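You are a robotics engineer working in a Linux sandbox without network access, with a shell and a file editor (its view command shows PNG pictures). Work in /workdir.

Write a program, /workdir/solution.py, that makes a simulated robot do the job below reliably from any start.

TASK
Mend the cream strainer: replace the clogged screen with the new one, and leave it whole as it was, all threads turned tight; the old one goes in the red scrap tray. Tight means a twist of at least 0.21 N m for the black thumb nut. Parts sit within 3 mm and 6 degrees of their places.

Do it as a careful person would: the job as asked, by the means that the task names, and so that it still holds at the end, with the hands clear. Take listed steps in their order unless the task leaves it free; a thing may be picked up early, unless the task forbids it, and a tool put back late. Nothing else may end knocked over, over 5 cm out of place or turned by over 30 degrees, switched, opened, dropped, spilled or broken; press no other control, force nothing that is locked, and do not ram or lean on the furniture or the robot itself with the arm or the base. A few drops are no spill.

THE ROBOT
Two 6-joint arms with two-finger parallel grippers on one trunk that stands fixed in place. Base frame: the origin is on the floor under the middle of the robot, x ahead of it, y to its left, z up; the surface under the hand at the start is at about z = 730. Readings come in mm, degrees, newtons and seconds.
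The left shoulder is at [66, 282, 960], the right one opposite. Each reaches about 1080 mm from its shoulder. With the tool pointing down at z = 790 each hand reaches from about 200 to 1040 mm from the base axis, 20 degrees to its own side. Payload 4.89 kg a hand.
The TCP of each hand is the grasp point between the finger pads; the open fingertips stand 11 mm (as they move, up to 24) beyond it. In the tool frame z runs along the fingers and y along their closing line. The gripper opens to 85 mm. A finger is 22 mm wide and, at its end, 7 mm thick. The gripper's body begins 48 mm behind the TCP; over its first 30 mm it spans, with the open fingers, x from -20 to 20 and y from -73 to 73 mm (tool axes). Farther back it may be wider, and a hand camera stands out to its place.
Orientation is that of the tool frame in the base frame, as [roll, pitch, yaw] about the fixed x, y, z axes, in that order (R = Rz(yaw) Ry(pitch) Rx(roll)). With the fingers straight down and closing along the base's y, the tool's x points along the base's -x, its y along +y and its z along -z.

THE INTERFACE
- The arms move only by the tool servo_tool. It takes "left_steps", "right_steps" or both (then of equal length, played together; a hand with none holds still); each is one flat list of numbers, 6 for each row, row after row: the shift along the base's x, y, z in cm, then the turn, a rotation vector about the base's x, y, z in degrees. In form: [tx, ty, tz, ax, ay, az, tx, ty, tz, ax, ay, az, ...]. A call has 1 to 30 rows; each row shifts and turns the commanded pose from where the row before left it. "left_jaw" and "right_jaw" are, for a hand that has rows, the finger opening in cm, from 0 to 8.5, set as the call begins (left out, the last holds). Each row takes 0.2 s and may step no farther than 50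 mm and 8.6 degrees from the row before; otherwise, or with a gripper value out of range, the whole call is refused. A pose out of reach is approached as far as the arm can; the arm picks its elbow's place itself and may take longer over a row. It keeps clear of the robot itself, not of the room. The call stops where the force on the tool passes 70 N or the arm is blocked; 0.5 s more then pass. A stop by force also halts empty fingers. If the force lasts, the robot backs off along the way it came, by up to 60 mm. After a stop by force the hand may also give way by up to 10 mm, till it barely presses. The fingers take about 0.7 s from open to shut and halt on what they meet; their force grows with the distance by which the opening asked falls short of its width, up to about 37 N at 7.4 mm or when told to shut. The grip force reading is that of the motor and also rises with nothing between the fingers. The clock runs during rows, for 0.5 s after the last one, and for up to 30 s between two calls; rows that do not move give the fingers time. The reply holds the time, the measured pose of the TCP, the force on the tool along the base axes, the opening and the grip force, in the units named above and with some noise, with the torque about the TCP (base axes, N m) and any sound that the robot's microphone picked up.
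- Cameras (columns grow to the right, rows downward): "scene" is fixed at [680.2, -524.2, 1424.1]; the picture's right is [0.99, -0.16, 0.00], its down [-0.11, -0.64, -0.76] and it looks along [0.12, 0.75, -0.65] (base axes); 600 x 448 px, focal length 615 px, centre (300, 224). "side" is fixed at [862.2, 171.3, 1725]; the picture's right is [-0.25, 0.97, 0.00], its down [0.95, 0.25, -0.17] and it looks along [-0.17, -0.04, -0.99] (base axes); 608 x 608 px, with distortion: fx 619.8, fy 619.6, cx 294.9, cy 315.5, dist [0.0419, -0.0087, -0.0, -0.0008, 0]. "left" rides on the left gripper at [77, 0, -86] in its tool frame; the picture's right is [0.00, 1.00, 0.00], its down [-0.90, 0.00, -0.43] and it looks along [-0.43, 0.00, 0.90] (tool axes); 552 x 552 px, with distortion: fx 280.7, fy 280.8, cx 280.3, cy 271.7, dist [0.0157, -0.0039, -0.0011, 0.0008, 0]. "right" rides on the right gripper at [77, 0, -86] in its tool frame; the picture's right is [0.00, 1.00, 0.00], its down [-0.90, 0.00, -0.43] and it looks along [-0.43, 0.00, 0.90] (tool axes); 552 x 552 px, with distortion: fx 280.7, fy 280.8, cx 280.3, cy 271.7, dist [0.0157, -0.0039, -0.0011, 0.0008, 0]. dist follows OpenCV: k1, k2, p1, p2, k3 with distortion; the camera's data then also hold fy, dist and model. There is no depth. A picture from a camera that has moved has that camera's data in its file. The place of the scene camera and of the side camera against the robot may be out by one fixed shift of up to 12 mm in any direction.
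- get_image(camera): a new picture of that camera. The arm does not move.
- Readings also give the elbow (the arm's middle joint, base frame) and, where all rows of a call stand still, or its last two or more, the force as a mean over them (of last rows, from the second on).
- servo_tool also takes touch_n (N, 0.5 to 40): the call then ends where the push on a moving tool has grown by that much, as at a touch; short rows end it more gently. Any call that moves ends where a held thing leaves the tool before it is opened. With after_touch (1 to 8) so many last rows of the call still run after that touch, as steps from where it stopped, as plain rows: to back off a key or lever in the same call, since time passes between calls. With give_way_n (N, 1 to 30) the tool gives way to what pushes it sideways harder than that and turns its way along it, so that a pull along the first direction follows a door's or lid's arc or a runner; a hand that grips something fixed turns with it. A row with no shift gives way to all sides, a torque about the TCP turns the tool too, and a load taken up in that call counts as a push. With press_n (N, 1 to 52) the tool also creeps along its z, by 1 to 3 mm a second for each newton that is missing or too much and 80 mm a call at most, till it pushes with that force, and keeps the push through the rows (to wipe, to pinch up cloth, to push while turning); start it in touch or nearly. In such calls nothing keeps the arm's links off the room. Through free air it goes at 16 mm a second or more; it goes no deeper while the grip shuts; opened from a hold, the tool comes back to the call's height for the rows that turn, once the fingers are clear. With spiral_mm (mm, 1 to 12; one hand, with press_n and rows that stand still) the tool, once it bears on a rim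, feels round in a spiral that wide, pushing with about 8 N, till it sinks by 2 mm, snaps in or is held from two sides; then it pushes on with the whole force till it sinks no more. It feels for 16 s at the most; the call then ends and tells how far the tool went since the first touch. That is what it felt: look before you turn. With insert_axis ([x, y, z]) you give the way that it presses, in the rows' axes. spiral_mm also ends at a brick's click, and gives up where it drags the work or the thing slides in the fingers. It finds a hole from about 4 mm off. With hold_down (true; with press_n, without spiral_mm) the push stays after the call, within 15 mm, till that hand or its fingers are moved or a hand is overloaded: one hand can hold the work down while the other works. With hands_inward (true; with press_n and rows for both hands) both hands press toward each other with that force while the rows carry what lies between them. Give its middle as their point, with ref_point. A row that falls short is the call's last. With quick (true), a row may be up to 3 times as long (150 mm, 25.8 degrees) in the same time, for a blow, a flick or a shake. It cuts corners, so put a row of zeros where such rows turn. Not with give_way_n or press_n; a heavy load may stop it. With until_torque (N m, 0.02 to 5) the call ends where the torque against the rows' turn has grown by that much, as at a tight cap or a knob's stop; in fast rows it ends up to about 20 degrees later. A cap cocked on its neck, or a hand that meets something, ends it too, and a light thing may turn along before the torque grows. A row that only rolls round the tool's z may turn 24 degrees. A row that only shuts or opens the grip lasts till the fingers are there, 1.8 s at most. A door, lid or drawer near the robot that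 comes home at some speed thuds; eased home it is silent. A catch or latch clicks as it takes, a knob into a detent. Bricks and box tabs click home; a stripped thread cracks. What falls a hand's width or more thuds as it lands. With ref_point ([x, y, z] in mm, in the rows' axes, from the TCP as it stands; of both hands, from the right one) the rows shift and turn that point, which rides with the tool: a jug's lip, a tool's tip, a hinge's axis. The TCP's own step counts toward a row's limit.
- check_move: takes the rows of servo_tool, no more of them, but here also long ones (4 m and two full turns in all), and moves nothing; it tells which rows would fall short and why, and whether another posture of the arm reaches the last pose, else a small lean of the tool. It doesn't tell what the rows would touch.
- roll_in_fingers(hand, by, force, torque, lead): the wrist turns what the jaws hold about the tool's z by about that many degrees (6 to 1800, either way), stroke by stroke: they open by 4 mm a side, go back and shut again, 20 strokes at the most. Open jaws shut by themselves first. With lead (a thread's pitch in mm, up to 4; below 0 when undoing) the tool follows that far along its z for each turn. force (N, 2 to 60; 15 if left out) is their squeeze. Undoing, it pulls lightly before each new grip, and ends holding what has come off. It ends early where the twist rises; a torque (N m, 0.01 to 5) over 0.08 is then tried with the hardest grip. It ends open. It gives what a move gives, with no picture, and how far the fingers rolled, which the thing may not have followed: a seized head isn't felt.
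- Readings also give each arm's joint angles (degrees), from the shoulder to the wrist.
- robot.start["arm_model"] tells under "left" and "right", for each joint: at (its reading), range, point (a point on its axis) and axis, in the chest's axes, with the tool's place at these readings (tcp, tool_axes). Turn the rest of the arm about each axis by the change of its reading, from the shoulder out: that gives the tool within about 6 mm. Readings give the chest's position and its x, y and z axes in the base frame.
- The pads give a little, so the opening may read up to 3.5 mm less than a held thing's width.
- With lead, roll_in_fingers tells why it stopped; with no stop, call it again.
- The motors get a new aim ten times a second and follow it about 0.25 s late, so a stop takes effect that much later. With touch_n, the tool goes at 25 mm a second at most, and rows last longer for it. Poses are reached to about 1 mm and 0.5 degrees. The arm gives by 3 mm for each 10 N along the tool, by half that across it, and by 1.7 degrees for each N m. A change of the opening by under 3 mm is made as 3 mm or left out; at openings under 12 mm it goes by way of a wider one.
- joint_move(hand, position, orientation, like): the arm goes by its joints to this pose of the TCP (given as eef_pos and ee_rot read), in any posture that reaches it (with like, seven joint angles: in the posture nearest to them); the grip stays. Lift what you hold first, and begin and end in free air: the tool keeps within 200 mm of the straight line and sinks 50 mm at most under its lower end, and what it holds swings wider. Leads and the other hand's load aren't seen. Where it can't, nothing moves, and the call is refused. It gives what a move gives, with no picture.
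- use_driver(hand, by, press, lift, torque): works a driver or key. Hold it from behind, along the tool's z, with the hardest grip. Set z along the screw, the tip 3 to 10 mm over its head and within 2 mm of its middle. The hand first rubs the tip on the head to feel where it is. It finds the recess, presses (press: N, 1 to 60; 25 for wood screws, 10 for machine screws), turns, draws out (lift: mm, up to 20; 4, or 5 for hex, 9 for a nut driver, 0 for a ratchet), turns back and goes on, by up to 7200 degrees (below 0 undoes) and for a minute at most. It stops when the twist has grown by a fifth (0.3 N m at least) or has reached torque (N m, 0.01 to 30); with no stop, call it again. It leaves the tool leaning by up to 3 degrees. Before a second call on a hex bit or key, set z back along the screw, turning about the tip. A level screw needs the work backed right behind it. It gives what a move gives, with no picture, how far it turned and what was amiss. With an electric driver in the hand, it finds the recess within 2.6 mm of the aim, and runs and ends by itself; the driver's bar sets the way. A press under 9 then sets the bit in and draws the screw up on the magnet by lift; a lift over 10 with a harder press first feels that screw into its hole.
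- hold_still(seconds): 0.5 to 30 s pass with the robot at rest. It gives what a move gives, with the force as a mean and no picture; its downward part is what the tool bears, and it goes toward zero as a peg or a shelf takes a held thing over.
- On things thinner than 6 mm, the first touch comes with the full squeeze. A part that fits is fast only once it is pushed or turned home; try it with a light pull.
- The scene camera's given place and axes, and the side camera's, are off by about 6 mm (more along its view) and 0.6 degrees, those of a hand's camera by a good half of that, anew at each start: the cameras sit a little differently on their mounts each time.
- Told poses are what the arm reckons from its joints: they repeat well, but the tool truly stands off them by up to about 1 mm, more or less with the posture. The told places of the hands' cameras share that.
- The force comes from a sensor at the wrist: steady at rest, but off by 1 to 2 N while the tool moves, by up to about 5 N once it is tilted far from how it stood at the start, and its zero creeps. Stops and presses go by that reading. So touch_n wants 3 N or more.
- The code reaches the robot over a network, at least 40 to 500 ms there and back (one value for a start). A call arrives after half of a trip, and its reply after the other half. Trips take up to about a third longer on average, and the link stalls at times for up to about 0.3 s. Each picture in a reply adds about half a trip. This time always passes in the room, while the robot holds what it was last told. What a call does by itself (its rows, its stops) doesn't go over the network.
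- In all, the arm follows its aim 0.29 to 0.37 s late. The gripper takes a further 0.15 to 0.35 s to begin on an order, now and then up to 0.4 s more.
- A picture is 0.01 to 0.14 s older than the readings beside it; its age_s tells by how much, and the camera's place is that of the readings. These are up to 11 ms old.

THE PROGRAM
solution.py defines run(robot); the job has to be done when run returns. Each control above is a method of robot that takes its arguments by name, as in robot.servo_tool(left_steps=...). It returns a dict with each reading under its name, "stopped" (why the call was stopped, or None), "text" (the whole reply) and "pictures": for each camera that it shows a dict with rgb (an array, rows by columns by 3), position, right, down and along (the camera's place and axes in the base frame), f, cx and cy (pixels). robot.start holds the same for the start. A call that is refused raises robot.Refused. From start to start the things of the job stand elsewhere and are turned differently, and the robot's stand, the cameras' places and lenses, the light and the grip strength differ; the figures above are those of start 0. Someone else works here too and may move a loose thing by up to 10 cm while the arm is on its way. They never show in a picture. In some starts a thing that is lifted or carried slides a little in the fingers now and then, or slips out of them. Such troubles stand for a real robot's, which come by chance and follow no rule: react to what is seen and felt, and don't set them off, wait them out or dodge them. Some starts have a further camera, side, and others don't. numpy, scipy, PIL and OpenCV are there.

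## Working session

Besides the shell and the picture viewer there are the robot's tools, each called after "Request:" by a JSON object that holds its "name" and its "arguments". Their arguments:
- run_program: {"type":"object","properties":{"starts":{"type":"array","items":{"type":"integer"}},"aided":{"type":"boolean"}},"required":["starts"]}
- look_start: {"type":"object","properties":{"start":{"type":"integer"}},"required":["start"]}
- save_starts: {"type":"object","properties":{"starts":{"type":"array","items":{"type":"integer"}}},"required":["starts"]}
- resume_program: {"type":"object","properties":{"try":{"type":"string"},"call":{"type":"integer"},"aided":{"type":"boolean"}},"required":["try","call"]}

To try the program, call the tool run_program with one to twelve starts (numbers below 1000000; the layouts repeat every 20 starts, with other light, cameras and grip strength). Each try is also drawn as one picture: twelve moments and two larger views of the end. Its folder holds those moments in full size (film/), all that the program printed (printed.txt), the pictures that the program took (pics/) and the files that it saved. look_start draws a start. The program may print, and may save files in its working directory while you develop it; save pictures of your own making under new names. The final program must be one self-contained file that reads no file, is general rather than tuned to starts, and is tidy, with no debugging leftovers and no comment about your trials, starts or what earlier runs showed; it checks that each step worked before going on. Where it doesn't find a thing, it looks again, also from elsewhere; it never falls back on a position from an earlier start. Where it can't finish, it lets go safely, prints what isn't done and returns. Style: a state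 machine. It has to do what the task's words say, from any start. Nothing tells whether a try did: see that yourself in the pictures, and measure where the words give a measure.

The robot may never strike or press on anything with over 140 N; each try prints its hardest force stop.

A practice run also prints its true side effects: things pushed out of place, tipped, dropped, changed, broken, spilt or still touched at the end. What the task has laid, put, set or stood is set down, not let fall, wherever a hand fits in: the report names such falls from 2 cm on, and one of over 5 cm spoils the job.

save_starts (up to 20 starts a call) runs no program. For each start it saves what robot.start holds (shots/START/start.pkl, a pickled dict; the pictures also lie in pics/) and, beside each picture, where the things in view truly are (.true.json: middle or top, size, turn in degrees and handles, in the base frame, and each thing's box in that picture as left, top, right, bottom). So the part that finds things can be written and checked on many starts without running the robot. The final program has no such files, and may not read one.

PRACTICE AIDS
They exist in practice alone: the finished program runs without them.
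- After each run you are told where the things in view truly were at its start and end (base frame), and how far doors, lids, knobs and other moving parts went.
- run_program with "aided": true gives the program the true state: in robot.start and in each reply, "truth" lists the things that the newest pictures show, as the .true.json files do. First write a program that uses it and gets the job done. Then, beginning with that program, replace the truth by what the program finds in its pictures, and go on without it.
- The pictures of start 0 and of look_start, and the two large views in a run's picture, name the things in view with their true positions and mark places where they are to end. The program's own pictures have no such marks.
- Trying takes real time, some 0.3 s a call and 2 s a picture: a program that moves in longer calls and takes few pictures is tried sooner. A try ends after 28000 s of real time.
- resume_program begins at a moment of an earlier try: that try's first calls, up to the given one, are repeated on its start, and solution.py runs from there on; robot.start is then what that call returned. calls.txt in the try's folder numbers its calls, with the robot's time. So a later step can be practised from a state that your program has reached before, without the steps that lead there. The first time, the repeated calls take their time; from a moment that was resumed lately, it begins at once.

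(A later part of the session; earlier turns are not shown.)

```bash
cd /workdir && cat src/00_head.py src/20_parts.py src/50_workplace.py
```

```text
"""Mend the cream strainer: take it apart, scrap the clogged screen, and build it up again with the new one.

The hand cameras find each thing by laying its edges on the pictures. Every contact is made under a
force or torque guard. The job itself is the state machine in class Job, at the end of the file.
Lengths are in mm, angles in degrees, forces in N and torques in N m.
"""
import itertools
import math
from dataclasses import dataclass
from enum import Enum
from functools import cached_property, lru_cache

import cv2
import numpy as np
from scipy import ndimage
from scipy.spatial import ConvexHull
from scipy.spatial.transform import Rotation

# ---------------------------------------------------------------- the things

STUD = 58.0            # the studs' distance from the strainer's axis
FLANGE_TOP = 78.0      # heights are above the bench
COVER_TOP = 84.0
DOME_TOP = 112.0
STUD_TOP = 98.0
THREAD_START = 91.0    # the foot of a nut that sits loose on its stud
SCREEN_SEAT = 22.0
SCREEN_TOP = 92.0
TRAY_FLOOR = 4.0
PITCH = 1.25
FLANGE = hull(circle(27), circle(13, -STUD), circle(13, STUD))

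NUT = Shape([Solid(circle(8), 0, 25.5, rims=(True, False)), Solid(circle(13.7), 25.5, 36, "black", "black")],
            [(circle(4.25), 36)])
COVER = Shape([Solid(FLANGE, 0, 6), Solid(circle(24), 6, 31.6), Solid(circle(21.6), 31.6, 34, rims=(False, True))],
              [(circle(4.9, x), 6) for x in (-STUD, STUD)])
RETAINER = Shape([Solid(circle(15.2), 0, 8.4, rims=(True, False)),
                  Solid(circle(18.4), 8.4, 10.2, ends="white"), Solid(circle(8), 10.2, 22.4, ends="white")])
NEW_SCREEN = Shape([Solid(circle(18.5), 0, 70, "grey", "hollow")], [(circle(16.85), z) for z in (0, 70)])
OLD_SCREEN = Shape([Solid(circle(18.6), 0, 70, "brown", "brown")], [(circle(16.85), z) for z in (0, 70)])
TRAY = Shape([Solid(slab(121, 101, 6), 0, TRAY_FLOOR, ends="red", rims=(False, False))]
             + [Solid(slab(124, 3, 1), 0, 30, rims=(False, False)).moved(y=y) for y in (-52.5, 52.5)]
             + [Solid(slab(3, 104, 1), 0, 30, rims=(False, False)).moved(x=x) for x in (-62.5, 62.5)],
             [(slab(128, 108, 9), 30), (slab(122, 102, 6), 30)])
BODY = Shape([Solid(slab(123.6, 83.6, 5), 0, 5, rims=(False, True)), Solid(circle(26), 5, 70, rims=(True, False)),
              Solid(FLANGE, 70, FLANGE_TOP)]
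             + [Solid(circle(3.8, x), FLANGE_TOP, STUD_TOP, rims=(True, False)) for x in (-STUD, STUD)])
WHOLE_STRAINER = Shape(BODY.solids[:2] + [Solid(FLANGE, 70, COVER_TOP)]
                       + [solid.moved(z=FLANGE_TOP) for solid in COVER.solids[1:]]
                       + [solid.moved(x=x, z=COVER_TOP) for x in (-STUD, STUD) for solid in NUT.solids],
                       [(circle(4.25, x), COVER_TOP + NUT.height) for x in (-STUD, STUD)])


@dataclass(eq=False)
class Thing:
    name: str
    shape: Shape
    is_round: bool = False
    rests: tuple = (0,)        # the tilts at which it can rest on a flat surface
    pose: Pose = None          # None while its place isn't known
    bar: float = 0.45          # the agreement at which a picture counts as showing it in its place

    @property
    def middle(self):
        return self.pose(self.shape.middle)

    @property
    def corners(self):
        return self.pose(self.shape.corners)

    def gaps(self, points):
        """How far points are from it; below zero for those inside. Those far off aren't worked out."""
        gaps = np.linalg.norm(points - self.middle, axis=1) - self.shape.radius + 20
        near = gaps < 45
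        gaps[near] = self.shape.distance(self.pose.inverse()(points[near]))
        return gaps

    def orientations(self):
        """The axes it can rest with, in steps that move its outline by a few mm."""
        step = math.degrees(7 / self.shape.radius)
        for tilt in self.rests:
            span = 360 if tilt % 180 else step if self.is_round else 180
            for yaw in np.arange(0, span, step):
                yield rotation(UP * yaw) @ rotation((tilt, 0, 0))


@dataclass(eq=False)
class Part(Thing):
    seat: tuple = (0, 0, 0)    # its foot when fitted, in the strainer's axes
    entry: float = 0.0         # its foot's height as it first meets the strainer
    hold: float = 0.0          # the TCP's height over its foot when it is gripped upright
    width: float = 0.0         # ... and its width there
    waists: tuple = ()         # (height over its foot, width) of the places to grip it by when fallen
    reversible: bool = False   # whether either end may be its foot


def thumb_nut(name, x):
    return Part(name, NUT, True, (0, 77, 180), seat=(x, 0, COVER_TOP), entry=STUD_TOP,
                hold=40, width=28, waists=((30.5, 28), (9, 16)))


def screen(name, shape):
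    return Part(name, shape, True, (0, 90), seat=(0, 0, SCREEN_SEAT), entry=FLANGE_TOP,
                hold=81.5, width=37, waists=((48, 37), (22, 37)), reversible=True)

# ---------------------------------------------------------------- finding things

NOMINAL_BENCH = 730.0
HIGH, LOW = 300, 170   # the TCP's heights over the bench for wide and for close pictures
CARRY = 215            # ... and the greatest at which anything is carried
FAINT, PLAUSIBLE, CLEAR, CONVINCING = 0.33, 0.42, 0.55, 0.7      # degrees of agreement with the pictures
DOUBT = 0.06           # taken off the agreement of a fit that is free to rise and tilt
SEARCH_OFFSETS = ((0, 0), (0, 0), (0, 170), (0, -170), (-130, 0), (110, 0), (0, 330), (0, -330))


class Workplace:
    """What is known of the things on the bench, and the ways to look at them."""

    def __init__(self, robot):
        self.robot = robot
        self.hands = [Hand(robot, "left"), Hand(robot, "right")]
        self.hand = self.hands[0]
        self.z = NOMINAL_BENCH
        self.bench = None
        self.body = Thing("strainer", BODY)
        self.tray = Thing("scrap tray", TRAY)
        self.nuts = [thumb_nut("first thumb nut", STUD), thumb_nut("second thumb nut", -STUD)]
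        self.cover = Part("cover", COVER, False, (0, 97, 180), seat=(0, 0, FLANGE_TOP), entry=STUD_TOP,
                          hold=35, width=48, waists=((22, 48),))
        self.retainer = Part("retainer", RETAINER, True, (0, 73, 131, 180), seat=(0, 0, SCREEN_TOP - 8),
                             entry=SCREEN_TOP, hold=38, width=16, waists=((9.3, 37), (17, 16)))
        self.old_screen = screen("clogged screen", OLD_SCREEN)
        self.new_screen = screen("new screen", NEW_SCREEN)
        self.assembly = [*self.nuts, self.cover, self.retainer, self.old_screen]
        self.things = [self.body, self.tray, self.new_screen, *self.assembly]

    def others(self, thing=None):
        """The things with a known place, but for this one and the load."""
        return [other for other in self.things if other.pose and other not in (thing, self.hand.load)]

    def seat(self, part):
        return self.body.pose * Pose(t=part.seat)

    def on_strainer(self, part):
        return part.corners[:, 2].min() > self.z + 15 and apart(part.middle, self.body.middle) < 75

    def over_its_seat(self, part, pose):
        return pose.tilt < 6 and apart(pose.t, self.seat(part).t) < 5

    def in_tray(self, part):
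        corners = self.tray.pose.inverse()(part.corners)
        return np.all(np.abs(corners[:, :2]) < (64, 54)) and corners[:, 2].min() < 15

    def hand_for(self, *places):
        """A hand that reaches all of these places, else one that reaches the first."""
        for wanted in (places, places[:1]):
            for hand in self.hands:
                if all(hand.reaches(place, self.z + CARRY) for place in wanted):
                    return hand
        return min(self.hands, key=lambda hand: apart(hand.base, places[0]))

    def use(self, hand):
        """Work with this hand from now on; the other one gets out of the way."""
        if hand is not self.hand:
            self.travel(self.hand.rest)
            self.hand = hand
            self.body.pose = hand.strainer or self.body.pose

    def travel(self, target, jaw=None):
        """Rise until the hand and its load clear everything, and cross to a pose or to above it."""
        hand = self.hand
        points = gripper_points(15)
        if hand.load:
            points = np.vstack([points, hand.in_hand(hand.load.shape.corners)])
        top = max((other.corners[:, 2].max() for other in self.others()), default=self.z + LOW)
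        height = top + 15 - min((points @ R[2]).min() for R in (hand.pose.R, target.R))
        if hand.pose.t[2] < height - 2:
            hand.move(hand.within_reach(hand.pose.at_height(height)), 20)
        hand.move(hand.within_reach(target.at_height(max(height, target.t[2]))), 25 if hand.load else 40, jaw)

    def look_from(self, place, height, yaw):
        """A picture from above a place, or from as near to that as the hand has room."""
        pose = Pose(pointing_down(yaw), (*place[:2], self.z + height))
        for _ in range(20):
            if self.bench and self.bench.distance(pose(gripper_points(85))).min() < 10:
                pose = pose.shifted(0.1 * (self.body.middle - pose.t) * (1, 1, 0))
        self.travel(pose, None if self.hand.load else 85)
        return self.hand.look()

    def look_round(self, place, height):
        """Three pictures from above a place, with the camera on three sides of it."""
        side = 1 if wrap(tool_yaw(self.hand.pose)) > 0 else -1
        return [self.look_from(place, height, side * yaw) for yaw in (90, 0, -90)]

    def confirm(self, thing, view=None):
        """Check in a picture that a thing is where it is thought to be, and correct its place."""
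        views, others, shape = [view or self.hand.look()], self.others(thing), thing.shape
        seen_from = views[0].camera.inverse() * thing.pose
        if np.mean(views[0].shows(seen_from(shape.edges(seen_from.inverse().t)[0]), others)) < 0.2:
            return
        spread = (3, 3, 0, 0, 0, 0 if thing.is_round and thing.pose.tilt < 6 else 3)
        poses = [refine(shape, thing.pose, views, spread, spans, others) for spans in (NEAR_SPANS, FAR_SPANS)]
        score, pose = ranked(shape, poses, views, others)[0]
        if score < thing.bar:
            raise Setback(f"the {thing.name} isn't where it was", thing)
        thing.pose = pose

    def guesses(self, thing, views, near, radius):
        """The poses that look most like a thing: on the bench, on the strainer's top or in its seat."""
        shape, others, orientations = thing.shape, self.others(thing), list(thing.orientations())
        covered = [other.pose(solid.corners) for other in others if other is not self.tray
                   for solid in other.shape.solids if solid.high > 5]
        sweeps, poses = [(self.z, near, radius, covered)], []
        if isinstance(thing, Part) and self.bench and apart(near, self.body.middle) < radius + 70:
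            top = COVER_TOP if self.cover in others and self.on_strainer(self.cover) else FLANGE_TOP
            sweeps.append((self.z + top, self.body.middle, 70, ()))
            poses = [self.seat(thing).shifted(UP * rise) for rise in (0, 7)]
        found = [entry for view in views for sweep in sweeps for entry in stand_outs(shape, view, orientations, *sweep)]
        for _, pose in sorted(found, key=lambda entry: -entry[0]):
            middle = pose(shape.middle)
            taken = any(other.shape.distance(other.pose.inverse()(middle)) < 0 for other in others)
            astray = self.bench and thing is not self.tray and self.bench.margin(middle) < -35
            if not taken and not astray and not any(alike(shape, pose, other) for other in poses):
                poses.append(pose)
            if len(poses) == 14:
                break
        return poses

    def supported(self, thing, pose):
        """Whether a thing could rest at this pose: on something, and sunk neither in the bench nor in the strainer."""
        if isinstance(thing, Part) and self.over_its_seat(thing, pose):
            return pose.t[2] > self.seat(thing).t[2] - 3
        points = pose(np.vstack([thing.shape.points, thing.shape.corners]))
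        gaps = {other: other.gaps(points).min() for other in self.others(thing)}
        height = points[:, 2].min() - self.z
        leans = all(abs(pose.tilt - tilt) > 12 for tilt in thing.rests)
        borne = min(gaps.values(), default=9) < 3 or height < 3 and not leans
        return borne and min(height, gaps.get(self.body, 0)) > -2

    def sightings(self, thing, views, near, radius, leads=()):
        """(agreement, pose) for the poses at which these pictures seem to show a thing, best first.

        If a lead fits badly in every way that the thing can rest, it is tried as leaning on something.
        """
        shape, others, found = thing.shape, self.others(thing), []

        def weigh(pose, doubt):
            score = agreement(shape, pose, views, others) - doubt if self.supported(thing, pose) else 0
            if score > FAINT:
                found.append((score, pose))
                found.sort(key=lambda entry: -entry[0])

        for guess in (*leads, *self.guesses(thing, views, near, radius)):
            level = refine(shape, guess, views, (5, 5, 0, 0, 0, 5), MIDDLE_SPANS, others)
            slack = 5 if guess.tilt > 6 else 0
            weigh(level, 0)
            weigh(refine(shape, level, views, (2, 2, 3, slack, slack, 3), MIDDLE_SPANS, others), DOUBT)
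        if leads and not any(score > CONVINCING for score, _ in found):
            for pose in leanings(shape, found[0][1] if found else leads[0], views, others):
                weigh(pose, DOUBT)
        return found

    def pick_out(self, thing, views, near, radius):
        """The pose at which these pictures show a thing clearly, or None."""
        found = self.sightings(thing, views, near, radius)
        return found[0][1] if found and found[0][0] > CLEAR else None

    def look_for(self, thing, place, height, radius, leads=()):
        if not self.hand.load:
            self.use(self.hand_for(place))
        return self.sightings(thing, self.look_round(place, height), place, radius, leads)

    def search(self, thing):
        """Find a thing, first from above where it last was and then from elsewhere. Each lead gets a close look."""
        last, leads, found = (thing if thing.pose else self.body).middle, [], []
        for count, offset in enumerate(SEARCH_OFFSETS):
            enough = CONVINCING if count == 0 else CLEAR + 0.05
            for _, lead in self.look_for(thing, last + (*offset, 0), HIGH, 320):
                spot = lead(thing.shape.middle)
                if len(leads) == 3 * (count + 1) or any(score > enough for score, _ in found):
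                    break
                if all(apart(spot, old) > 15 for old in leads):
                    leads.append(spot)
                    found += self.look_for(thing, spot, LOW, 30, [lead])
            score, pose = max(found, key=lambda entry: entry[0], default=(0, None))
            if score > enough:
                if thing.pose and alike(thing.shape, pose, thing.pose):
                    thing.bar *= 0.5       # it hadn't moved, so it is merely hard to see
                thing.pose = pose
                return
        raise Missing(f"the {thing.name} is nowhere to be seen")

    def fit_camera(self, views, free_height):
        """Fit the strainer's pose and the true place of this hand's camera to pictures from several sides."""
        strainer, mount = self.body.pose, self.hand.mount
        x = adjust(WHOLE_STRAINER, views,
                   lambda x, view: (view.tool * mount.nudged(x[6:])).inverse() * strainer.nudged(x[:6]),
                   (5, 5, 10 * free_height, 0, 0, 2, 3, 3, 3, 0.5, 0.5, 0.5), FAR_SPANS)
        self.place_strainer(strainer.nudged(x[:6]))
        self.set_mount(mount.nudged(x[6:]), views)

    def centre_camera(self, views):
        """Take out the camera's sideways error, which shows as the strainer circling when the hand turns."""
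        strainer, seen = self.body.pose, []
        for view in views:
            found = stand_outs(WHOLE_STRAINER, view, [strainer.R], self.z, strainer.t, 30)
            if not found:
                raise Setback("the strainer isn't where it seemed to be")
            seen.append(max(found, key=lambda entry: entry[0])[1].t[:2])
        terms = np.vstack([np.c_[np.eye(2), -view.tool.R[:2, :2]] for view in views])
        x = np.linalg.lstsq(terms, np.concatenate(seen), rcond=None)[0]
        self.place_strainer(Pose(strainer.R, (*x[:2], self.z)))
        self.set_mount(self.hand.mount.shifted((*x[2:], 0)), views)

    def set_mount(self, mount, views):
        for owner in (self.hand, *views):
            owner.mount = mount

    def place_strainer(self, pose):
        self.body.pose, self.z = pose, pose.t[2]
        for part in self.assembly:
            part.pose = self.seat(part)

    def touch_cover(self):
        """Take the bench's height from a touch on the cover."""
        hand, opening = self.hand, 20
        over = Pose(pointing_down(0), self.body.pose(UP * (DOME_TOP + fingertip(opening) + 25)))
        self.travel(over, opening)
        hand.move(over, 10)
        if not hand.feel(-UP * 55, 1, 4):
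            raise Setback("the fingers didn't meet the cover")
        self.place_strainer(self.body.pose.at_height(hand.pose.t[2] - fingertip(opening) - DOME_TOP))

    def calibrate(self, gauge_height):
        """Calibrate the hand's camera on the whole strainer. Returns the pictures that served."""
        views = self.look_round(self.body.middle, HIGH)
        self.centre_camera(views)
        self.fit_camera(views, gauge_height)
        if agreement(WHOLE_STRAINER, self.body.pose, views) < CLEAR:
            raise Setback("the strainer isn't where it seemed to be")
        views += self.look_round(self.body.middle, LOW)
        if gauge_height:
            self.fit_camera(views, True)
            self.touch_cover()
        self.fit_camera(views, False)
        if agreement(WHOLE_STRAINER, self.body.pose, views) < CLEAR:
            raise Setback(f"the {self.hand.side} camera couldn't be calibrated")
        self.hand.strainer = self.body.pose
        return views
```

```bash
cd /workdir && cat src/60_handling.py
```

```text
# ---------------------------------------------------------------- handling things

NUDGES = ((0, 0), (1.2, 0), (-1.2, 0), (0, 1.2), (0, -1.2), (2.4, 0), (-2.4, 0))      # tool axes
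BITES = (14, 7, 2.5)   # how far the fingertips go past the middle of a fallen part
LEANS = range(-45, 46, 15)
MOST_LEAN = 50
LOWEST_WRIST = 175     # over the bench
CLASH = 200            # the cost of a pose at which the hand would touch something
DETOUR = 60            # ... and of a grasp from which a fallen part has to be laid elsewhere first
MOST_STROKES = 14
STROKE = 2 * ROLL_LIMIT
STROKE_LEAD = PITCH * STROKE / 360
SEATING_TORQUE = 0.1
TIGHT_TORQUE = 0.26    # borne at rest; 0.21 counts as tight
AMPLE_TORQUE = 0.45


class Handler(Workplace):
    """Taking, carrying, setting down, fitting and screwing."""

    def crowding(self, tool, width, part):
        """A cost for how close the hand comes to other things when lowered to this pose and open for a width."""
        hand = self.hand
        points = tool(gripper_points(wide_for(round(width))))
        if (abs(hand.twist(tool)) > MOST_TWIST or hand.spare_reach(tool.at_height(self.z + CARRY)) < -8
                or points[:, 2].min() < self.z + 0.5 or hand.base[2] + hand.wrist(tool)[1] < self.z + LOWEST_WRIST):
            return math.inf
        points = np.vstack([points + UP * rise for rise in (0, 30, 60)])
        low = points[points[:, 2] < self.z + 150]
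        gaps = np.min([other.gaps(low) for other in self.others(part)], axis=0)
        tried = [apart(tool.t, old.t) < 15 and np.linalg.norm(rotation_vector(tool.R @ old.R.T)) < 25
                 for old in hand.blocked]
        nearness = np.exp(-gaps / 5).sum() + 0.2 * np.exp(-np.maximum(self.bench.distance(points), -10) / 10).sum()
        turning = 0.01 * abs(hand.twist(tool) - hand.twist(hand.pose))
        return CLASH * (sum(tried) + (gaps.min(initial=9) < 1)) + nearness + turning

    def roomiest(self, choices, part):
        """Of (tool pose, width, further cost), the pose and width that cost least."""
        costs = [self.crowding(tool, width, part) + further for tool, width, further in choices]
        if not np.isfinite(min(costs, default=math.inf)):
            raise Setback(f"the {self.hand.side} hand has no way to the {part.name}'s place")
        return choices[int(np.argmin(costs))][:2]

    def top_grasps(self, part):
        """(tool pose, width, cost) for the grasps on a part that stands upright."""
        yaws = np.arange(0, 360, 15) if part.is_round else part.pose.yaw + np.array([0, 180])
        return [(Pose(pointing_down(yaw), part.pose(UP * part.hold)), part.width, 0) for yaw in yaws]

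    def side_grasps(self, part):
        """(tool pose, width, cost) for the grasps on a fallen part: round a waist or over its ends, at any lean."""
        pose, grasps = part.pose, []
        floor = max(part.corners[:, 2].min(), self.z) + 2
        neighbours = [other for other in self.others(part) if other.gaps(part.corners).min() < 10]
        spans = [(pose(UP * height), pose.R @ rotation(UP * turn)[:, 0], width)
                 for height, width in part.waists for turn in range(0, 360, 15)]
        spans += [(part.middle, sense * pose.axis, part.shape.height) for sense in (1, -1)]
        for (point, across, width), lean in itertools.product(spans, LEANS):
            if abs(across[2]) > 0.55:
                continue
            along = rotation(across * lean) @ unit(across[2] * across - UP)
            R = np.column_stack([np.cross(across, along), across, along])
            lowest = point[2] - 11 * abs(R[2, 0]) - (wide_for(width) / 2 + 8) * abs(across[2])
            for bite in {min(depth, (lowest - floor) / -along[2]) for depth in BITES}:
                tool = Pose(R, point + along * (bite - fingertip(width)))
                shut = tool(gripper_points(round(width)))
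                if bite > 1.5 and part.gaps(shut).min() > -1:
                    pinched = sum(other.gaps(shut).min() < 1 for other in neighbours)
                    grasps.append((tool, width, CLASH * pinched + 30 * abs(across[2]) + 40 / bite + 0.02 * abs(lean)))
        return grasps

    @staticmethod
    def righting_lean(part, tool):
        """The lean at which the hand, gripping a part from this pose, would hold it upright."""
        x, _, z = tool.R.T @ part.pose.axis
        return wrap(math.degrees(math.atan2(x, -z)), 180 if part.reversible else 360)

    def rights(self, part, tool):
        """Whether this grasp lets the hand stand a fallen part up, or turn it a long way toward that."""
        crosswise = abs(tool.R[:, 1] @ part.pose.axis) < 0.3
        return crosswise and abs(self.righting_lean(part, tool)) - MOST_LEAN < max(11, part.pose.tilt - 88)

    def reach_down(self, part, target, step):
        """Go down to a pose, feeling for anything in the way."""
        if self.hand.move(target, step, touch_n=5):
            raise Setback(f"the fingers met something on their way to the {part.name}", part)

    def approach(self, part, grasp, width):
        """Bring the open fingers round a part, checking its place on the way down."""
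        hand, relative = self.hand, part.pose.inverse() * grasp
        back = way_out(grasp)
        over = back * (part.corners[:, 2].max() + 8 - grasp(gripper_points(wide_for(width)))[:, 2].min()) / back[2]
        self.travel(grasp.shifted(over), wide_for(width))
        if hand.pose.t[2] > (grasp.t + over)[2] + 30:
            self.confirm(part)
        self.reach_down(part, (part.pose * relative).shifted(over), 5)
        self.confirm(part)
        if apart(hand.pose.t, (part.pose * relative).t + over) > 2:
            hand.move((part.pose * relative).shifted(over))
        self.reach_down(part, part.pose * relative, 4)
        self.confirm(part)
        hand.settle(part.pose * relative)

    def take(self, part, to_right=False):
        """Grip a part and lift it free; if to_right, in a grip that stands it up, where there is room for one."""
        hand, fallen = self.hand, part.pose.tilt > 6
        grasps = [(tool, width, cost + DETOUR * (to_right and not self.rights(part, tool)))
                  for tool, width, cost in (self.side_grasps(part) if fallen else self.top_grasps(part))]
        tool, width = self.roomiest(grasps, part)
        self.approach(part, tool, width)
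        if part in self.nuts and self.over_its_seat(part, part.pose):
            self.unscrew(part)
        else:
            hand.grip(part, width)
        rise = max(self.z + part.entry - part.pose.t[2], 0) if fallen or self.on_strainer(part) else 0
        if hand.feel(way_out(tool) * (rise + 6), 4, 12):
            hand.release()
            hand.blocked.append(tool)
            raise Setback(f"the {part.name} is stuck", part)

    def fetch(self, part, destination, upright=True):
        """Get a part into a hand that reaches its destination, standing it up first if need be."""
        for _ in range(6):
            self.use(self.hand_for(part.middle, destination))
            arrives = self.hand is self.hand_for(destination) or self.hand.reaches(destination, self.z + CARRY)
            if arrives and upright and part.pose.tilt > 6:
                self.stand_up(part)
                continue
            self.take(part)
            if arrives:
                return
            self.park()
        raise Setback(f"the {part.name} couldn't be got into a fit grip", part)

    def free_spots(self, part, count):
        """Places on the bench for a part, best first: roomy, near the strainer and in both hands' reach."""
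        radius, spots, tried = 0.8 * part.shape.radius, [], [pose.t for pose in self.hand.blocked]
        room = np.minimum(self.bench.room, self.bench.distance_to(self.others(part)))[::3, ::3].ravel()
        places = self.bench.grid[::3, ::3].reshape(-1, 3)
        merit = np.minimum(room - radius, 45) - 0.1 * apart(places, self.body.middle)
        for index in np.argsort(-merit):
            place = places[index]
            if (room[index] > radius and all(apart(place, other) > 40 for other in spots + tried)
                    and all(hand.reaches(place, self.z + CARRY) for hand in self.hands)):
                spots.append(place)
                if len(spots) == count:
                    break
        return spots

    def placing(self, places, level, R=None, outlook=lambda pose: 0):
        """The roomiest tool pose that rests the load at one of the places, with any heading.

        R gives its axes, if they aren't to be as when it was taken. outlook is a further cost of its pose.
        """
        hand, part, choices = self.hand, self.hand.load, []
        if R is None:
            R = rotation(UP * part.pose.yaw) if hand.taken_at.tilt < 6 else hand.taken_at.R
        for (rank, place), turn in itertools.product(enumerate(places), range(0, 360, 20)):
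            pose = part.shape.resting(rotation(UP * turn) @ R, place, level)
            tool = pose * hand.in_hand.inverse()
            tool = tool.shifted(UP * max(level + 1 - tool(gripper_points(round(hand.held_width)))[:, 2].min(), 0))
            cost = 2 * rank + 50 * math.exp(-self.leeway(part, pose) / 10) + outlook(pose)
            choices.append((tool, hand.held_width, cost))
        return self.roomiest(choices, part)[0]

    def leeway(self, part, pose):
        """How far a part at this pose would be from other things and from the end of the bare bench."""
        corners = pose(part.shape.corners)
        return min(self.bench.margin(corners).min(), *(other.gaps(corners).min() for other in self.others(part)))

    def lower(self, target):
        """Lower the load until it rests, and let go."""
        hand, part = self.hand, self.hand.load
        if not hand.move(target.shifted(UP * 5), 5, touch_n=5) and not hand.feel(-UP * 15):
            raise Setback(f"the {part.name} found nothing to rest on")
        if hand.pose.t[2] > target.t[2] + 15:
            raise Setback(f"the {part.name} met something on its way down")
        hand.release()
        part.pose = target * hand.in_hand

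    def park(self, count=3, **wishes):
        """Set the load down on one of so many free spots of the bench."""
        part = self.hand.load
        target = self.placing(self.free_spots(part, count), self.z, **wishes)
        self.travel(target)
        self.lower(target)

    def look_again(self, part):
        """See how a part has come to rest."""
        place = part.middle
        pose = self.pick_out(part, self.look_round(place, LOW), place, 60)
        if pose is None:
            raise Setback(f"the {part.name} didn't stay where it was put", part)
        part.pose = pose

    def stand_up(self, part):
        """Bring a fallen part a step nearer to standing: tip it up, or else lay it where there is room to."""
        hand = self.hand
        righting = [(part.pose.inverse() * tool, width, cost) for tool, width, cost in self.side_grasps(part)
                    if self.rights(part, tool) and abs(tool.R[2, 1]) < 0.14 and cost < 10]
        self.take(part, to_right=True)

        def outlook(pose):
            return min([CLASH] + [self.crowding(pose * grasp, width, part) + cost for grasp, width, cost in righting])

        if self.rights(part, hand.pose):
            lean = np.clip(self.righting_lean(part, hand.pose), -MOST_LEAN, MOST_LEAN)
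            self.park(10, R=pointing_down(0, lean) @ hand.in_hand.R)
            self.look_again(part)
        else:
            self.park(8, outlook=outlook)

    def carry_to_seat(self, part):
        """Carry the load to above its seat."""
        hand, seat = self.hand, self.seat(part)
        turns = range(0, 360, 15) if part.is_round else (0, 180)
        tools = [seat.nudged((0, 0, 0, 0, 0, turn)) * hand.in_hand.inverse() for turn in turns]
        if not part.is_round and abs(hand.twist(tools[0])) < MOST_TWIST:
            tools = tools[:1]
        self.travel(self.roomiest([(tool, part.width, 0) for tool in tools], part)[0])

    def insert(self, part, home):
        """Lower the load into or onto its seat until its foot is at the height home."""
        hand, seat = self.hand, self.seat(part)
        yaw = part.pose.yaw if part.is_round else seat.yaw + 180 * round(wrap(part.pose.yaw - seat.yaw) / 180)
        ready = Pose.upright(*seat.t[:2], self.z + part.entry + 5, yaw)
        slack = min((part.entry - home) / 2 + 0.5, 6)
        hand.move(ready.shifted(UP * 5) * hand.in_hand.inverse(), 10)
        for nudge in NUDGES:
            hand.sight_load(self.others())
            hand.settle(ready.shifted(hand.pose.R @ (*nudge, 0)) * hand.in_hand.inverse())
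            start = hand.pose
            touched = hand.feel(-UP * (part.entry + 13 - home), 2.5 if part.entry - home > 30 else 1.5)
            if touched and part.pose.t[2] < self.z + home + slack:
                return
            hand.move(start, 5)
        raise Setback(f"the {part.name} won't go home")

    def fit(self, part):
        """Fetch a part, put it in its place in the strainer and see that it is there."""
        self.fetch(part, self.seat(part).t)
        self.carry_to_seat(part)
        self.insert(part, part.seat[2])
        self.hand.release()
        part.pose = Pose.upright(*self.seat(part).t, part.pose.yaw)
        self.confirm(part)

    def regrip(self, nut, sense):
        """Take a nut on its stud afresh, with the wrist ready for a stroke."""
        hand, seat = self.hand, self.seat(nut)
        height = np.clip(nut.pose.t[2], seat.t[2], self.z + THREAD_START)
        if hand.load:
            hand.release()
        hand.wind_up(sense)
        nut.pose = seat.at_height(height)
        target = Pose(pointing_down(tool_yaw(hand.pose)), nut.pose(UP * nut.hold))
        if np.linalg.norm(target.t - hand.pose.t) > 0.9 or angle_between(target.axis, hand.pose.axis) > 0.9:
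            hand.move(target)
        hand.grip(nut, nut.width)

    def holds_fast(self):
        """Whether the gripped nut resists a light pull. If it doesn't, the pull has lifted it."""
        return self.hand.feel(UP * 11, 1, 6)

    def unscrew(self, nut):
        """Undo a nut until a light pull lifts it."""
        for _ in range(MOST_STROKES):
            self.regrip(nut, 1)
            risen = nut.pose.shifted(UP * STROKE_LEAD)
            self.hand.spin(STROKE)
            if not self.holds_fast():
                return
            nut.pose = risen
        self.hand.release()
        raise Setback(f"the {nut.name} won't come off", nut)

    def screw_on(self, nut):
        """Start a nut on its thread and run it down until it meets the cover."""
        hand = self.hand
        self.fetch(nut, self.seat(nut).t)
        self.carry_to_seat(nut)
        hand.wind_up(-1)
        self.insert(nut, THREAD_START)
        threaded = False
        for count in range(MOST_STROKES):
            sunk = nut.pose.shifted(-UP * STROKE_LEAD)
            if not threaded:
                hand.play([np.r_[-UP * 1.5, 0, 0, 0]])
            if hand.spin(-STROKE, until_torque=SEATING_TORQUE) and count > 3:
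                hand.release()
                nut.pose = self.seat(nut)
                return
            threaded = threaded or self.holds_fast()
            if threaded:
                nut.pose = sunk
            elif count > 1 or not hand.feel(-UP * 18):
                raise Setback(f"the {nut.name} didn't take its thread")
            self.regrip(nut, -1)
        hand.release()
        raise Setback(f"the {nut.name} doesn't come down on the cover", nut)

    def strain(self, nut):
        """Grip a nut and turn on in short steps. Returns the most torque that it bore at rest."""
        hand, borne = self.hand, 0
        hand.wind_up(-1)
        unloaded = hand.read("moment")[2]
        hand.grip(nut, nut.width)
        for _ in range(6):
            hand.spin(-5, 1.5)
            borne = max(borne, hand.read("moment")[2] - unloaded)
            if borne > AMPLE_TORQUE:
                break
        if borne < SEATING_TORQUE:
            hand.spin(-200, until_torque=SEATING_TORQUE)
        hand.release()
        nut.pose = self.seat(nut)
        return borne

    def tighten(self, nut):
        """Turn a nut until it has borne the torque in two grips running."""
        self.use(self.hand_for(nut.middle))
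        self.approach(nut, Pose(pointing_down(0), nut.pose(UP * nut.hold)), nut.width)
        borne = 0
        for _ in range(MOST_STROKES):
            before, borne = borne, self.strain(nut)
            if min(before, borne) > TIGHT_TORQUE:
                print(f"The {nut.name} is tight: it bears {borne:.2f} N m.")
                return
        raise Setback(f"the {nut.name} won't turn tight", nut)
```

```bash
cd /workdir && cat src/70_job.py src/40_hand.py
```

```text
# ---------------------------------------------------------------- the job

LOOKOUTS = ((660, 60), (660, -60), (620, 200), (620, -200), (520, 0), (760, 0))
MOST_SETBACKS = 5      # in one state


class State(Enum):
    FIND_STRAINER = "find the strainer"
    SURVEY = "calibrate the cameras and survey the bench"
    FIND_SPARES = "find the scrap tray and the new screen"
    UNDO_NUTS = "undo the thumb nuts"
    TAKE_OFF_COVER = "take off the cover"
    TAKE_OUT_RETAINER = "take out the retainer"
    SCRAP_OLD_SCREEN = "put the clogged screen in the scrap tray"
    FIT_NEW_SCREEN = "fit the new screen"
    FIT_RETAINER = "fit the retainer"
    FIT_COVER = "fit the cover"
    FIT_NUTS = "screw on the thumb nuts"
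    TIGHTEN_NUTS = "tighten the thumb nuts"
    INSPECT = "inspect the work"
    RECOVER = "recover from a setback"
    GIVE_UP = "give up"
    DONE = "done"


STEPS = list(State)[:list(State).index(State.RECOVER)]


class Job(Handler):
    """The state machine. Each state is the method of its name; it returns the next state or raises Setback."""

    def __init__(self, robot):
        super().__init__(robot)
        self.step = STEPS[0]       # the step that is under way, also while recovering
        self.setbacks = dict.fromkeys(STEPS, 0)
        self.lost = []
        self.survey_views = []
        self.run_down = set()

    def run(self):
        state = self.step
        while state is not State.DONE:
            if state in STEPS:
                self.step = state
            try:
                state = getattr(self, state.name.lower())()
            except (Setback, self.robot.Refused) as setback:
                state = self.note(setback)

    def note(self, setback):
        print(f"Setback in '{self.step.value}': {setback}")
        lost = getattr(setback, "lost", None)
        if lost and lost not in self.lost:
            self.lost.append(lost)
        self.setbacks[self.step] += 1
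        hopeless = isinstance(setback, Missing) or self.setbacks[self.step] > MOST_SETBACKS
        return State.GIVE_UP if hopeless else State.RECOVER

    def find_strainer(self):
        self.use(self.hands[1])
        whole, views = Thing("strainer", WHOLE_STRAINER), []
        for place in LOOKOUTS:
            views.append(self.look_from(place, HIGH + 30, 0))
            pose = len(views) > 1 and self.pick_out(whole, views[-2:], np.array(place), 450)
            if pose:
                self.place_strainer(pose.at_height(self.z))
                return State.SURVEY
        raise Setback("the strainer is nowhere to be seen")

    def survey(self):
        views = []
        for hand in reversed(self.hands):
            self.use(hand)
            views = self.calibrate(gauge_height=not views) + views
        self.survey_views = views
        return State.FIND_SPARES

    def find_spares(self):
        self.bench = Bench(self.survey_views, self.body.pose, self.others())
        self.tray.pose = self.pick_out(self.tray, self.survey_views[:3], self.body.middle, 350)
        if not self.tray.pose:
            self.search(self.tray)
        self.search(self.new_screen)
        self.bench = Bench(self.survey_views, self.body.pose, self.others())
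        return State.UNDO_NUTS

    def put_aside(self, part):
        if self.on_strainer(part):
            self.fetch(part, self.body.middle, upright=False)
            self.park()

    def undo_nuts(self):
        for nut in self.nuts:
            self.put_aside(nut)
        return State.TAKE_OFF_COVER

    def take_off_cover(self):
        self.put_aside(self.cover)
        return State.TAKE_OUT_RETAINER

    def take_out_retainer(self):
        self.put_aside(self.retainer)
        return State.SCRAP_OLD_SCREEN

    def scrap_old_screen(self):
        self.see_to_tray()
        return State.FIT_NEW_SCREEN

    def see_to_tray(self):
        """Put the clogged screen in the tray unless it is there, and see that it is."""
        part = self.old_screen
        if not self.in_tray(part):
            self.put_in_tray(part)
        view = self.look_from(self.tray.middle, LOW, 0)
        self.confirm(self.tray, view)
        self.confirm(part, view)
        if not self.in_tray(part):
            raise Setback(f"the {part.name} isn't in the tray", part)

    def put_in_tray(self, part):
        self.fetch(part, self.tray.middle, upright=False)
        self.travel(self.placing([self.tray.middle], self.z + TRAY_FLOOR))
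        self.confirm(self.tray)
        target = self.placing([self.tray.middle], self.z + TRAY_FLOOR)
        if self.hand.move(target.shifted(UP * 45), 5, touch_n=5):
            raise Setback(f"the {part.name} met something over the tray", self.tray)
        self.confirm(self.tray)
        self.lower(target)

    def fit_new_screen(self):
        self.fit(self.new_screen)
        return State.FIT_RETAINER

    def fit_retainer(self):
        self.fit(self.retainer)
        return State.FIT_COVER

    def fit_cover(self):
        self.fit(self.cover)
        return State.FIT_NUTS

    def fit_nuts(self):
        for nut in self.nuts:
            if nut not in self.run_down:
                self.screw_on(nut)
                self.run_down.add(nut)
        return State.TIGHTEN_NUTS

    def tighten_nuts(self):
        self.run_down = {nut for nut in self.nuts if self.over_its_seat(nut, nut.pose)}
        if len(self.run_down) < len(self.nuts):
            return State.FIT_NUTS
        for nut in reversed(self.nuts):
            self.tighten(nut)
        return State.INSPECT

    def inspect(self):
        self.see_to_tray()
        views = self.look_round(self.body.middle, LOW)
        for part in (self.cover, *self.nuts):
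            others = self.others(part)
            pose = refine(part.shape, self.seat(part), views, (1, 1, 4, 0, 0, 1), FAR_SPANS, others)
            if agreement(part.shape, pose, views, others) < PLAUSIBLE or pose.t[2] > self.seat(part).t[2] + 2.5:
                raise Setback(f"the {part.name} doesn't sit as it should")
        self.travel(self.hand.rest)
        print("The strainer is mended, and the clogged screen is in the scrap tray.")
        return State.DONE

    def recover(self):
        while self.lost:
            self.search(self.lost[0])
            self.lost.pop(0)
        if self.hand.load:
            self.park()
        return self.step

    def give_up(self):
        for _ in range(MOST_SETBACKS):
            try:
                if self.hand.load:
                    self.park()
                self.travel(self.hand.rest)
                break
            except (Setback, self.robot.Refused) as setback:
                print(f"While giving up: {setback}")
        print("Not done:", "; ".join(step.value for step in STEPS[STEPS.index(self.step):]))
        return State.DONE


def run(robot):
    Job(robot).run()

# ---------------------------------------------------------------- the hands

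STILL = np.zeros(6)
MOST_TWIST = 150       # of the tool's yaw against the direction from the arm's base
ROLL_LIMIT = 155       # of the last joint, in strokes


class Setback(Exception):
    """A step didn't work. lost is the thing whose place is no longer known, if any."""

    def __init__(self, what, lost=None):
        super().__init__(what)
        self.lost = lost


class Missing(Setback):
    """A thing wasn't found from anywhere, so the job can't go on."""


class Hand:
    """One arm with its gripper and camera, and the part that it holds."""

    def __init__(self, robot, side):
        self.robot, self.side, self.reading = robot, side, robot.start
        model = robot.start["arm_model"][side]
        self.base = np.add(robot.start["chest position"], model["point"][0])
        self.roll_sense = -np.sign(np.dot(model["axis"][-1], model["tool_axes"][2]))
        self.rest = Pose(pointing_down(0), self.base + (390, 0, 90))
        self.told_mount = self.mount = self.pose.inverse() * told_camera(robot.start["pictures"][side])
        self.bench_colour = None
        self.strainer = None       # the strainer's pose as this arm reckons it
        self.load = None
        self.held_width = None
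        self.in_hand = None        # the load's pose in the tool's axes
        self.taken_at = None       # ... and in the room, as it was gripped
        self.blocked = []          # aims that the hand didn't get to

    def read(self, name):
        return self.reading[f"{self.side}_{name}"]

    @property
    def pose(self):
        return Pose(Rotation.from_euler("xyz", self.read("ee_rot"), degrees=True).as_matrix(), self.read("eef_pos"))

    @property
    def opening(self):
        return self.read("opening")

    def twist(self, pose):
        return wrap(tool_yaw(pose) - heading(pose.t - self.base))

    def wrist(self, pose):
        """How far the wrist's first joint is out from the arm's base, and above it, at this pose."""
        centre = pose((0, 0, -242)) - self.base
        aside = math.degrees(math.asin(134 / max(np.hypot(*centre[:2]), 134))) * np.sign(self.base[1])
        outward = rotation(UP * (heading(centre) + aside))[:, 0]
        return np.array([centre @ outward, centre[2]]) - 100 * unit(np.array([-pose.axis[2], pose.axis @ outward]))

    def spare_reach(self, pose):
        return 805 - np.linalg.norm(self.wrist(pose))

    def reaches(self, point, height):
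        return self.spare_reach(Pose(pointing_down(0), (*point[:2], height))) > 0

    def within_reach(self, pose):
        """The pose, drawn in on its level as far as the arm needs."""
        inward = unit((self.base - pose.t) * (1, 1, 0))
        for _ in range(5):
            pose = pose.shifted(inward * max(-self.spare_reach(pose), 0))
        return pose

    def play(self, rows, jaw=None, **guard):
        """Run rows (mm and degrees). Returns whether the guard ended them."""
        settings = dict(guard) if jaw is None else {**guard, f"{self.side}_jaw": jaw / 10}
        for first in range(0, len(rows), 30):
            steps = np.array(rows[first:first + 30]) * (0.1, 0.1, 0.1, 1, 1, 1)
            self.reading = self.robot.servo_tool(**{f"{self.side}_steps": steps.ravel().tolist()}, **settings)
            stopped = self.reading["stopped"]
            if self.load:
                self.follow_load(slipped="left the tool" in (stopped or ""))
            if stopped and guard and "asked" in stopped:
                return True
            if stopped:
                raise Setback(stopped)
        return False

    def follow_load(self, slipped):
        part = self.load
        part.pose = self.pose * self.in_hand
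        if slipped or self.opening < self.held_width - 4:
            self.load = None
            raise Setback(f"the {part.name} slipped out of the fingers", part)

    def move(self, target, step=40, jaw=None, **guard):
        """Go straight to a pose, turning the way that the wrist allows. Returns whether the guard ended it."""
        start = self.pose
        swing = (self.twist(target) - self.twist(start)
                 + wrap(heading(target.t - self.base) - heading(start.t - self.base)))
        lean = rotation_vector(rotation(-UP * swing) @ target.R @ start.R.T)
        turn_step = 4 if self.load else 8
        count = math.ceil(max(np.linalg.norm(target.t - start.t) / step,
                              math.hypot(swing, np.linalg.norm(lean)) / turn_step, 1))
        way = [Pose(rotation(UP * swing * share) @ rotation(lean * share) @ start.R,
                    start.t + share * (target.t - start.t)) for share in np.linspace(0, 1, count + 1)]
        if not guard:
            way[1:-1] = map(self.within_reach, way[1:-1])
        rows = []
        for a, b in zip(way, way[1:]):
            parts = 1 + int(np.linalg.norm(b.t - a.t) // 48)
            rows += [np.r_[b.t - a.t, rotation_vector(b.R @ a.R.T)] / parts] * parts
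        met = self.play(rows if guard else rows + [STILL], jaw, **guard)
        if met or np.linalg.norm(self.error(target)) > 8:
            self.blocked.append(target)
            if not met:
                raise Setback(f"the {self.side} hand fell short of its aim")
        return met

    def error(self, target):
        return np.r_[target.t - self.pose.t, rotation_vector(target.R @ self.pose.R.T)]

    def settle(self, target):
        """Go to a pose and take out what is left of the error."""
        if np.abs(self.error(target)).max() > 1.5:
            self.move(target, 15)
        for _ in range(2):
            if np.abs(self.error(target)).max() > 0.45:
                self.play([0.6 * self.error(target), STILL])

    def feel(self, shift, step=1.5, force=5):
        """Shift until something resists. Returns whether something did."""
        count = math.ceil(np.linalg.norm(shift) / step)
        return self.play([np.r_[shift / count, 0, 0, 0]] * count, touch_n=force)

    def spin(self, angle, step=22, **guard):
        """Roll about the tool's axis, anticlockwise seen from above. Returns whether the guard ended it."""
        count = max(1, math.ceil(abs(angle) / step))
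        return self.play([np.r_[0, 0, 0, -self.pose.axis * angle / count]] * count, **guard)

    def wind_up(self, sense):
        """Roll back as far as the wrist goes, ready for a stroke in this sense."""
        self.spin(-sense * ROLL_LIMIT - self.roll_sense * self.read("joint angles")[-1])

    def grip(self, part, width):
        """Shut the fingers on a part that lies between them."""
        self.play([STILL], jaw=max(width - 12, 0))
        if not width - 4 < self.opening < width + 5:
            self.play([STILL], jaw=wide_for(max(width, self.opening)))
            raise Setback(f"the fingers didn't close on the {part.name}", part)
        in_hand = self.pose.inverse() * part.pose
        if width == part.width and part.pose.tilt < 6:
            in_hand.t[1] = 0
        self.load, self.held_width, self.in_hand, self.taken_at = part, self.opening, in_hand, part.pose

    def release(self):
        self.load = None
        self.play([STILL], jaw=wide_for(self.held_width))

    def look(self, past_load=True):
        picture = self.robot.get_image(camera=self.side)["pictures"][self.side]
        tool = told_camera(picture) * self.told_mount.inverse()
        view = View(picture, tool, self.mount, self.opening, self.bench_colour)
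        self.bench_colour = view.bench_colour
        if self.load and past_load:
            view.paint(view.open, self.load.corners, 0, 13)
        return view

    def sight_load(self, others):
        """Look at the load, and allow for its having slid up or down and turned in the fingers."""
        part, view = self.load, self.look(past_load=False)
        held, turns = view.tool * self.in_hand, (0,) if part.is_round else (-6, -3, 0, 3, 6)
        starts = [held.nudged((0, 0, -slide, 0, 0, turn)) for slide in range(-6, 15, 2) for turn in turns]
        spread = (0.3, 0.3, 1, 0.2, 0.2, 0 if part.is_round else 1.5)
        fits = [refine(part.shape, start, [view], spread, NEAR_SPANS, others) for start in starts]
        score, fit = ranked(part.shape, fits, [view], others)[0]
        if score < 0.7 * part.bar:
            raise Setback(f"the {part.name} has shifted in the fingers")
        slide, turn = held.t[2] - fit.t[2], wrap(fit.yaw - held.yaw)
        if abs(slide) > 1.5 or abs(turn) > 1.2:
            self.in_hand = view.tool.inverse() * held.nudged((0, 0, -slide, 0, 0, turn))
            part.pose = self.pose * self.in_hand
```

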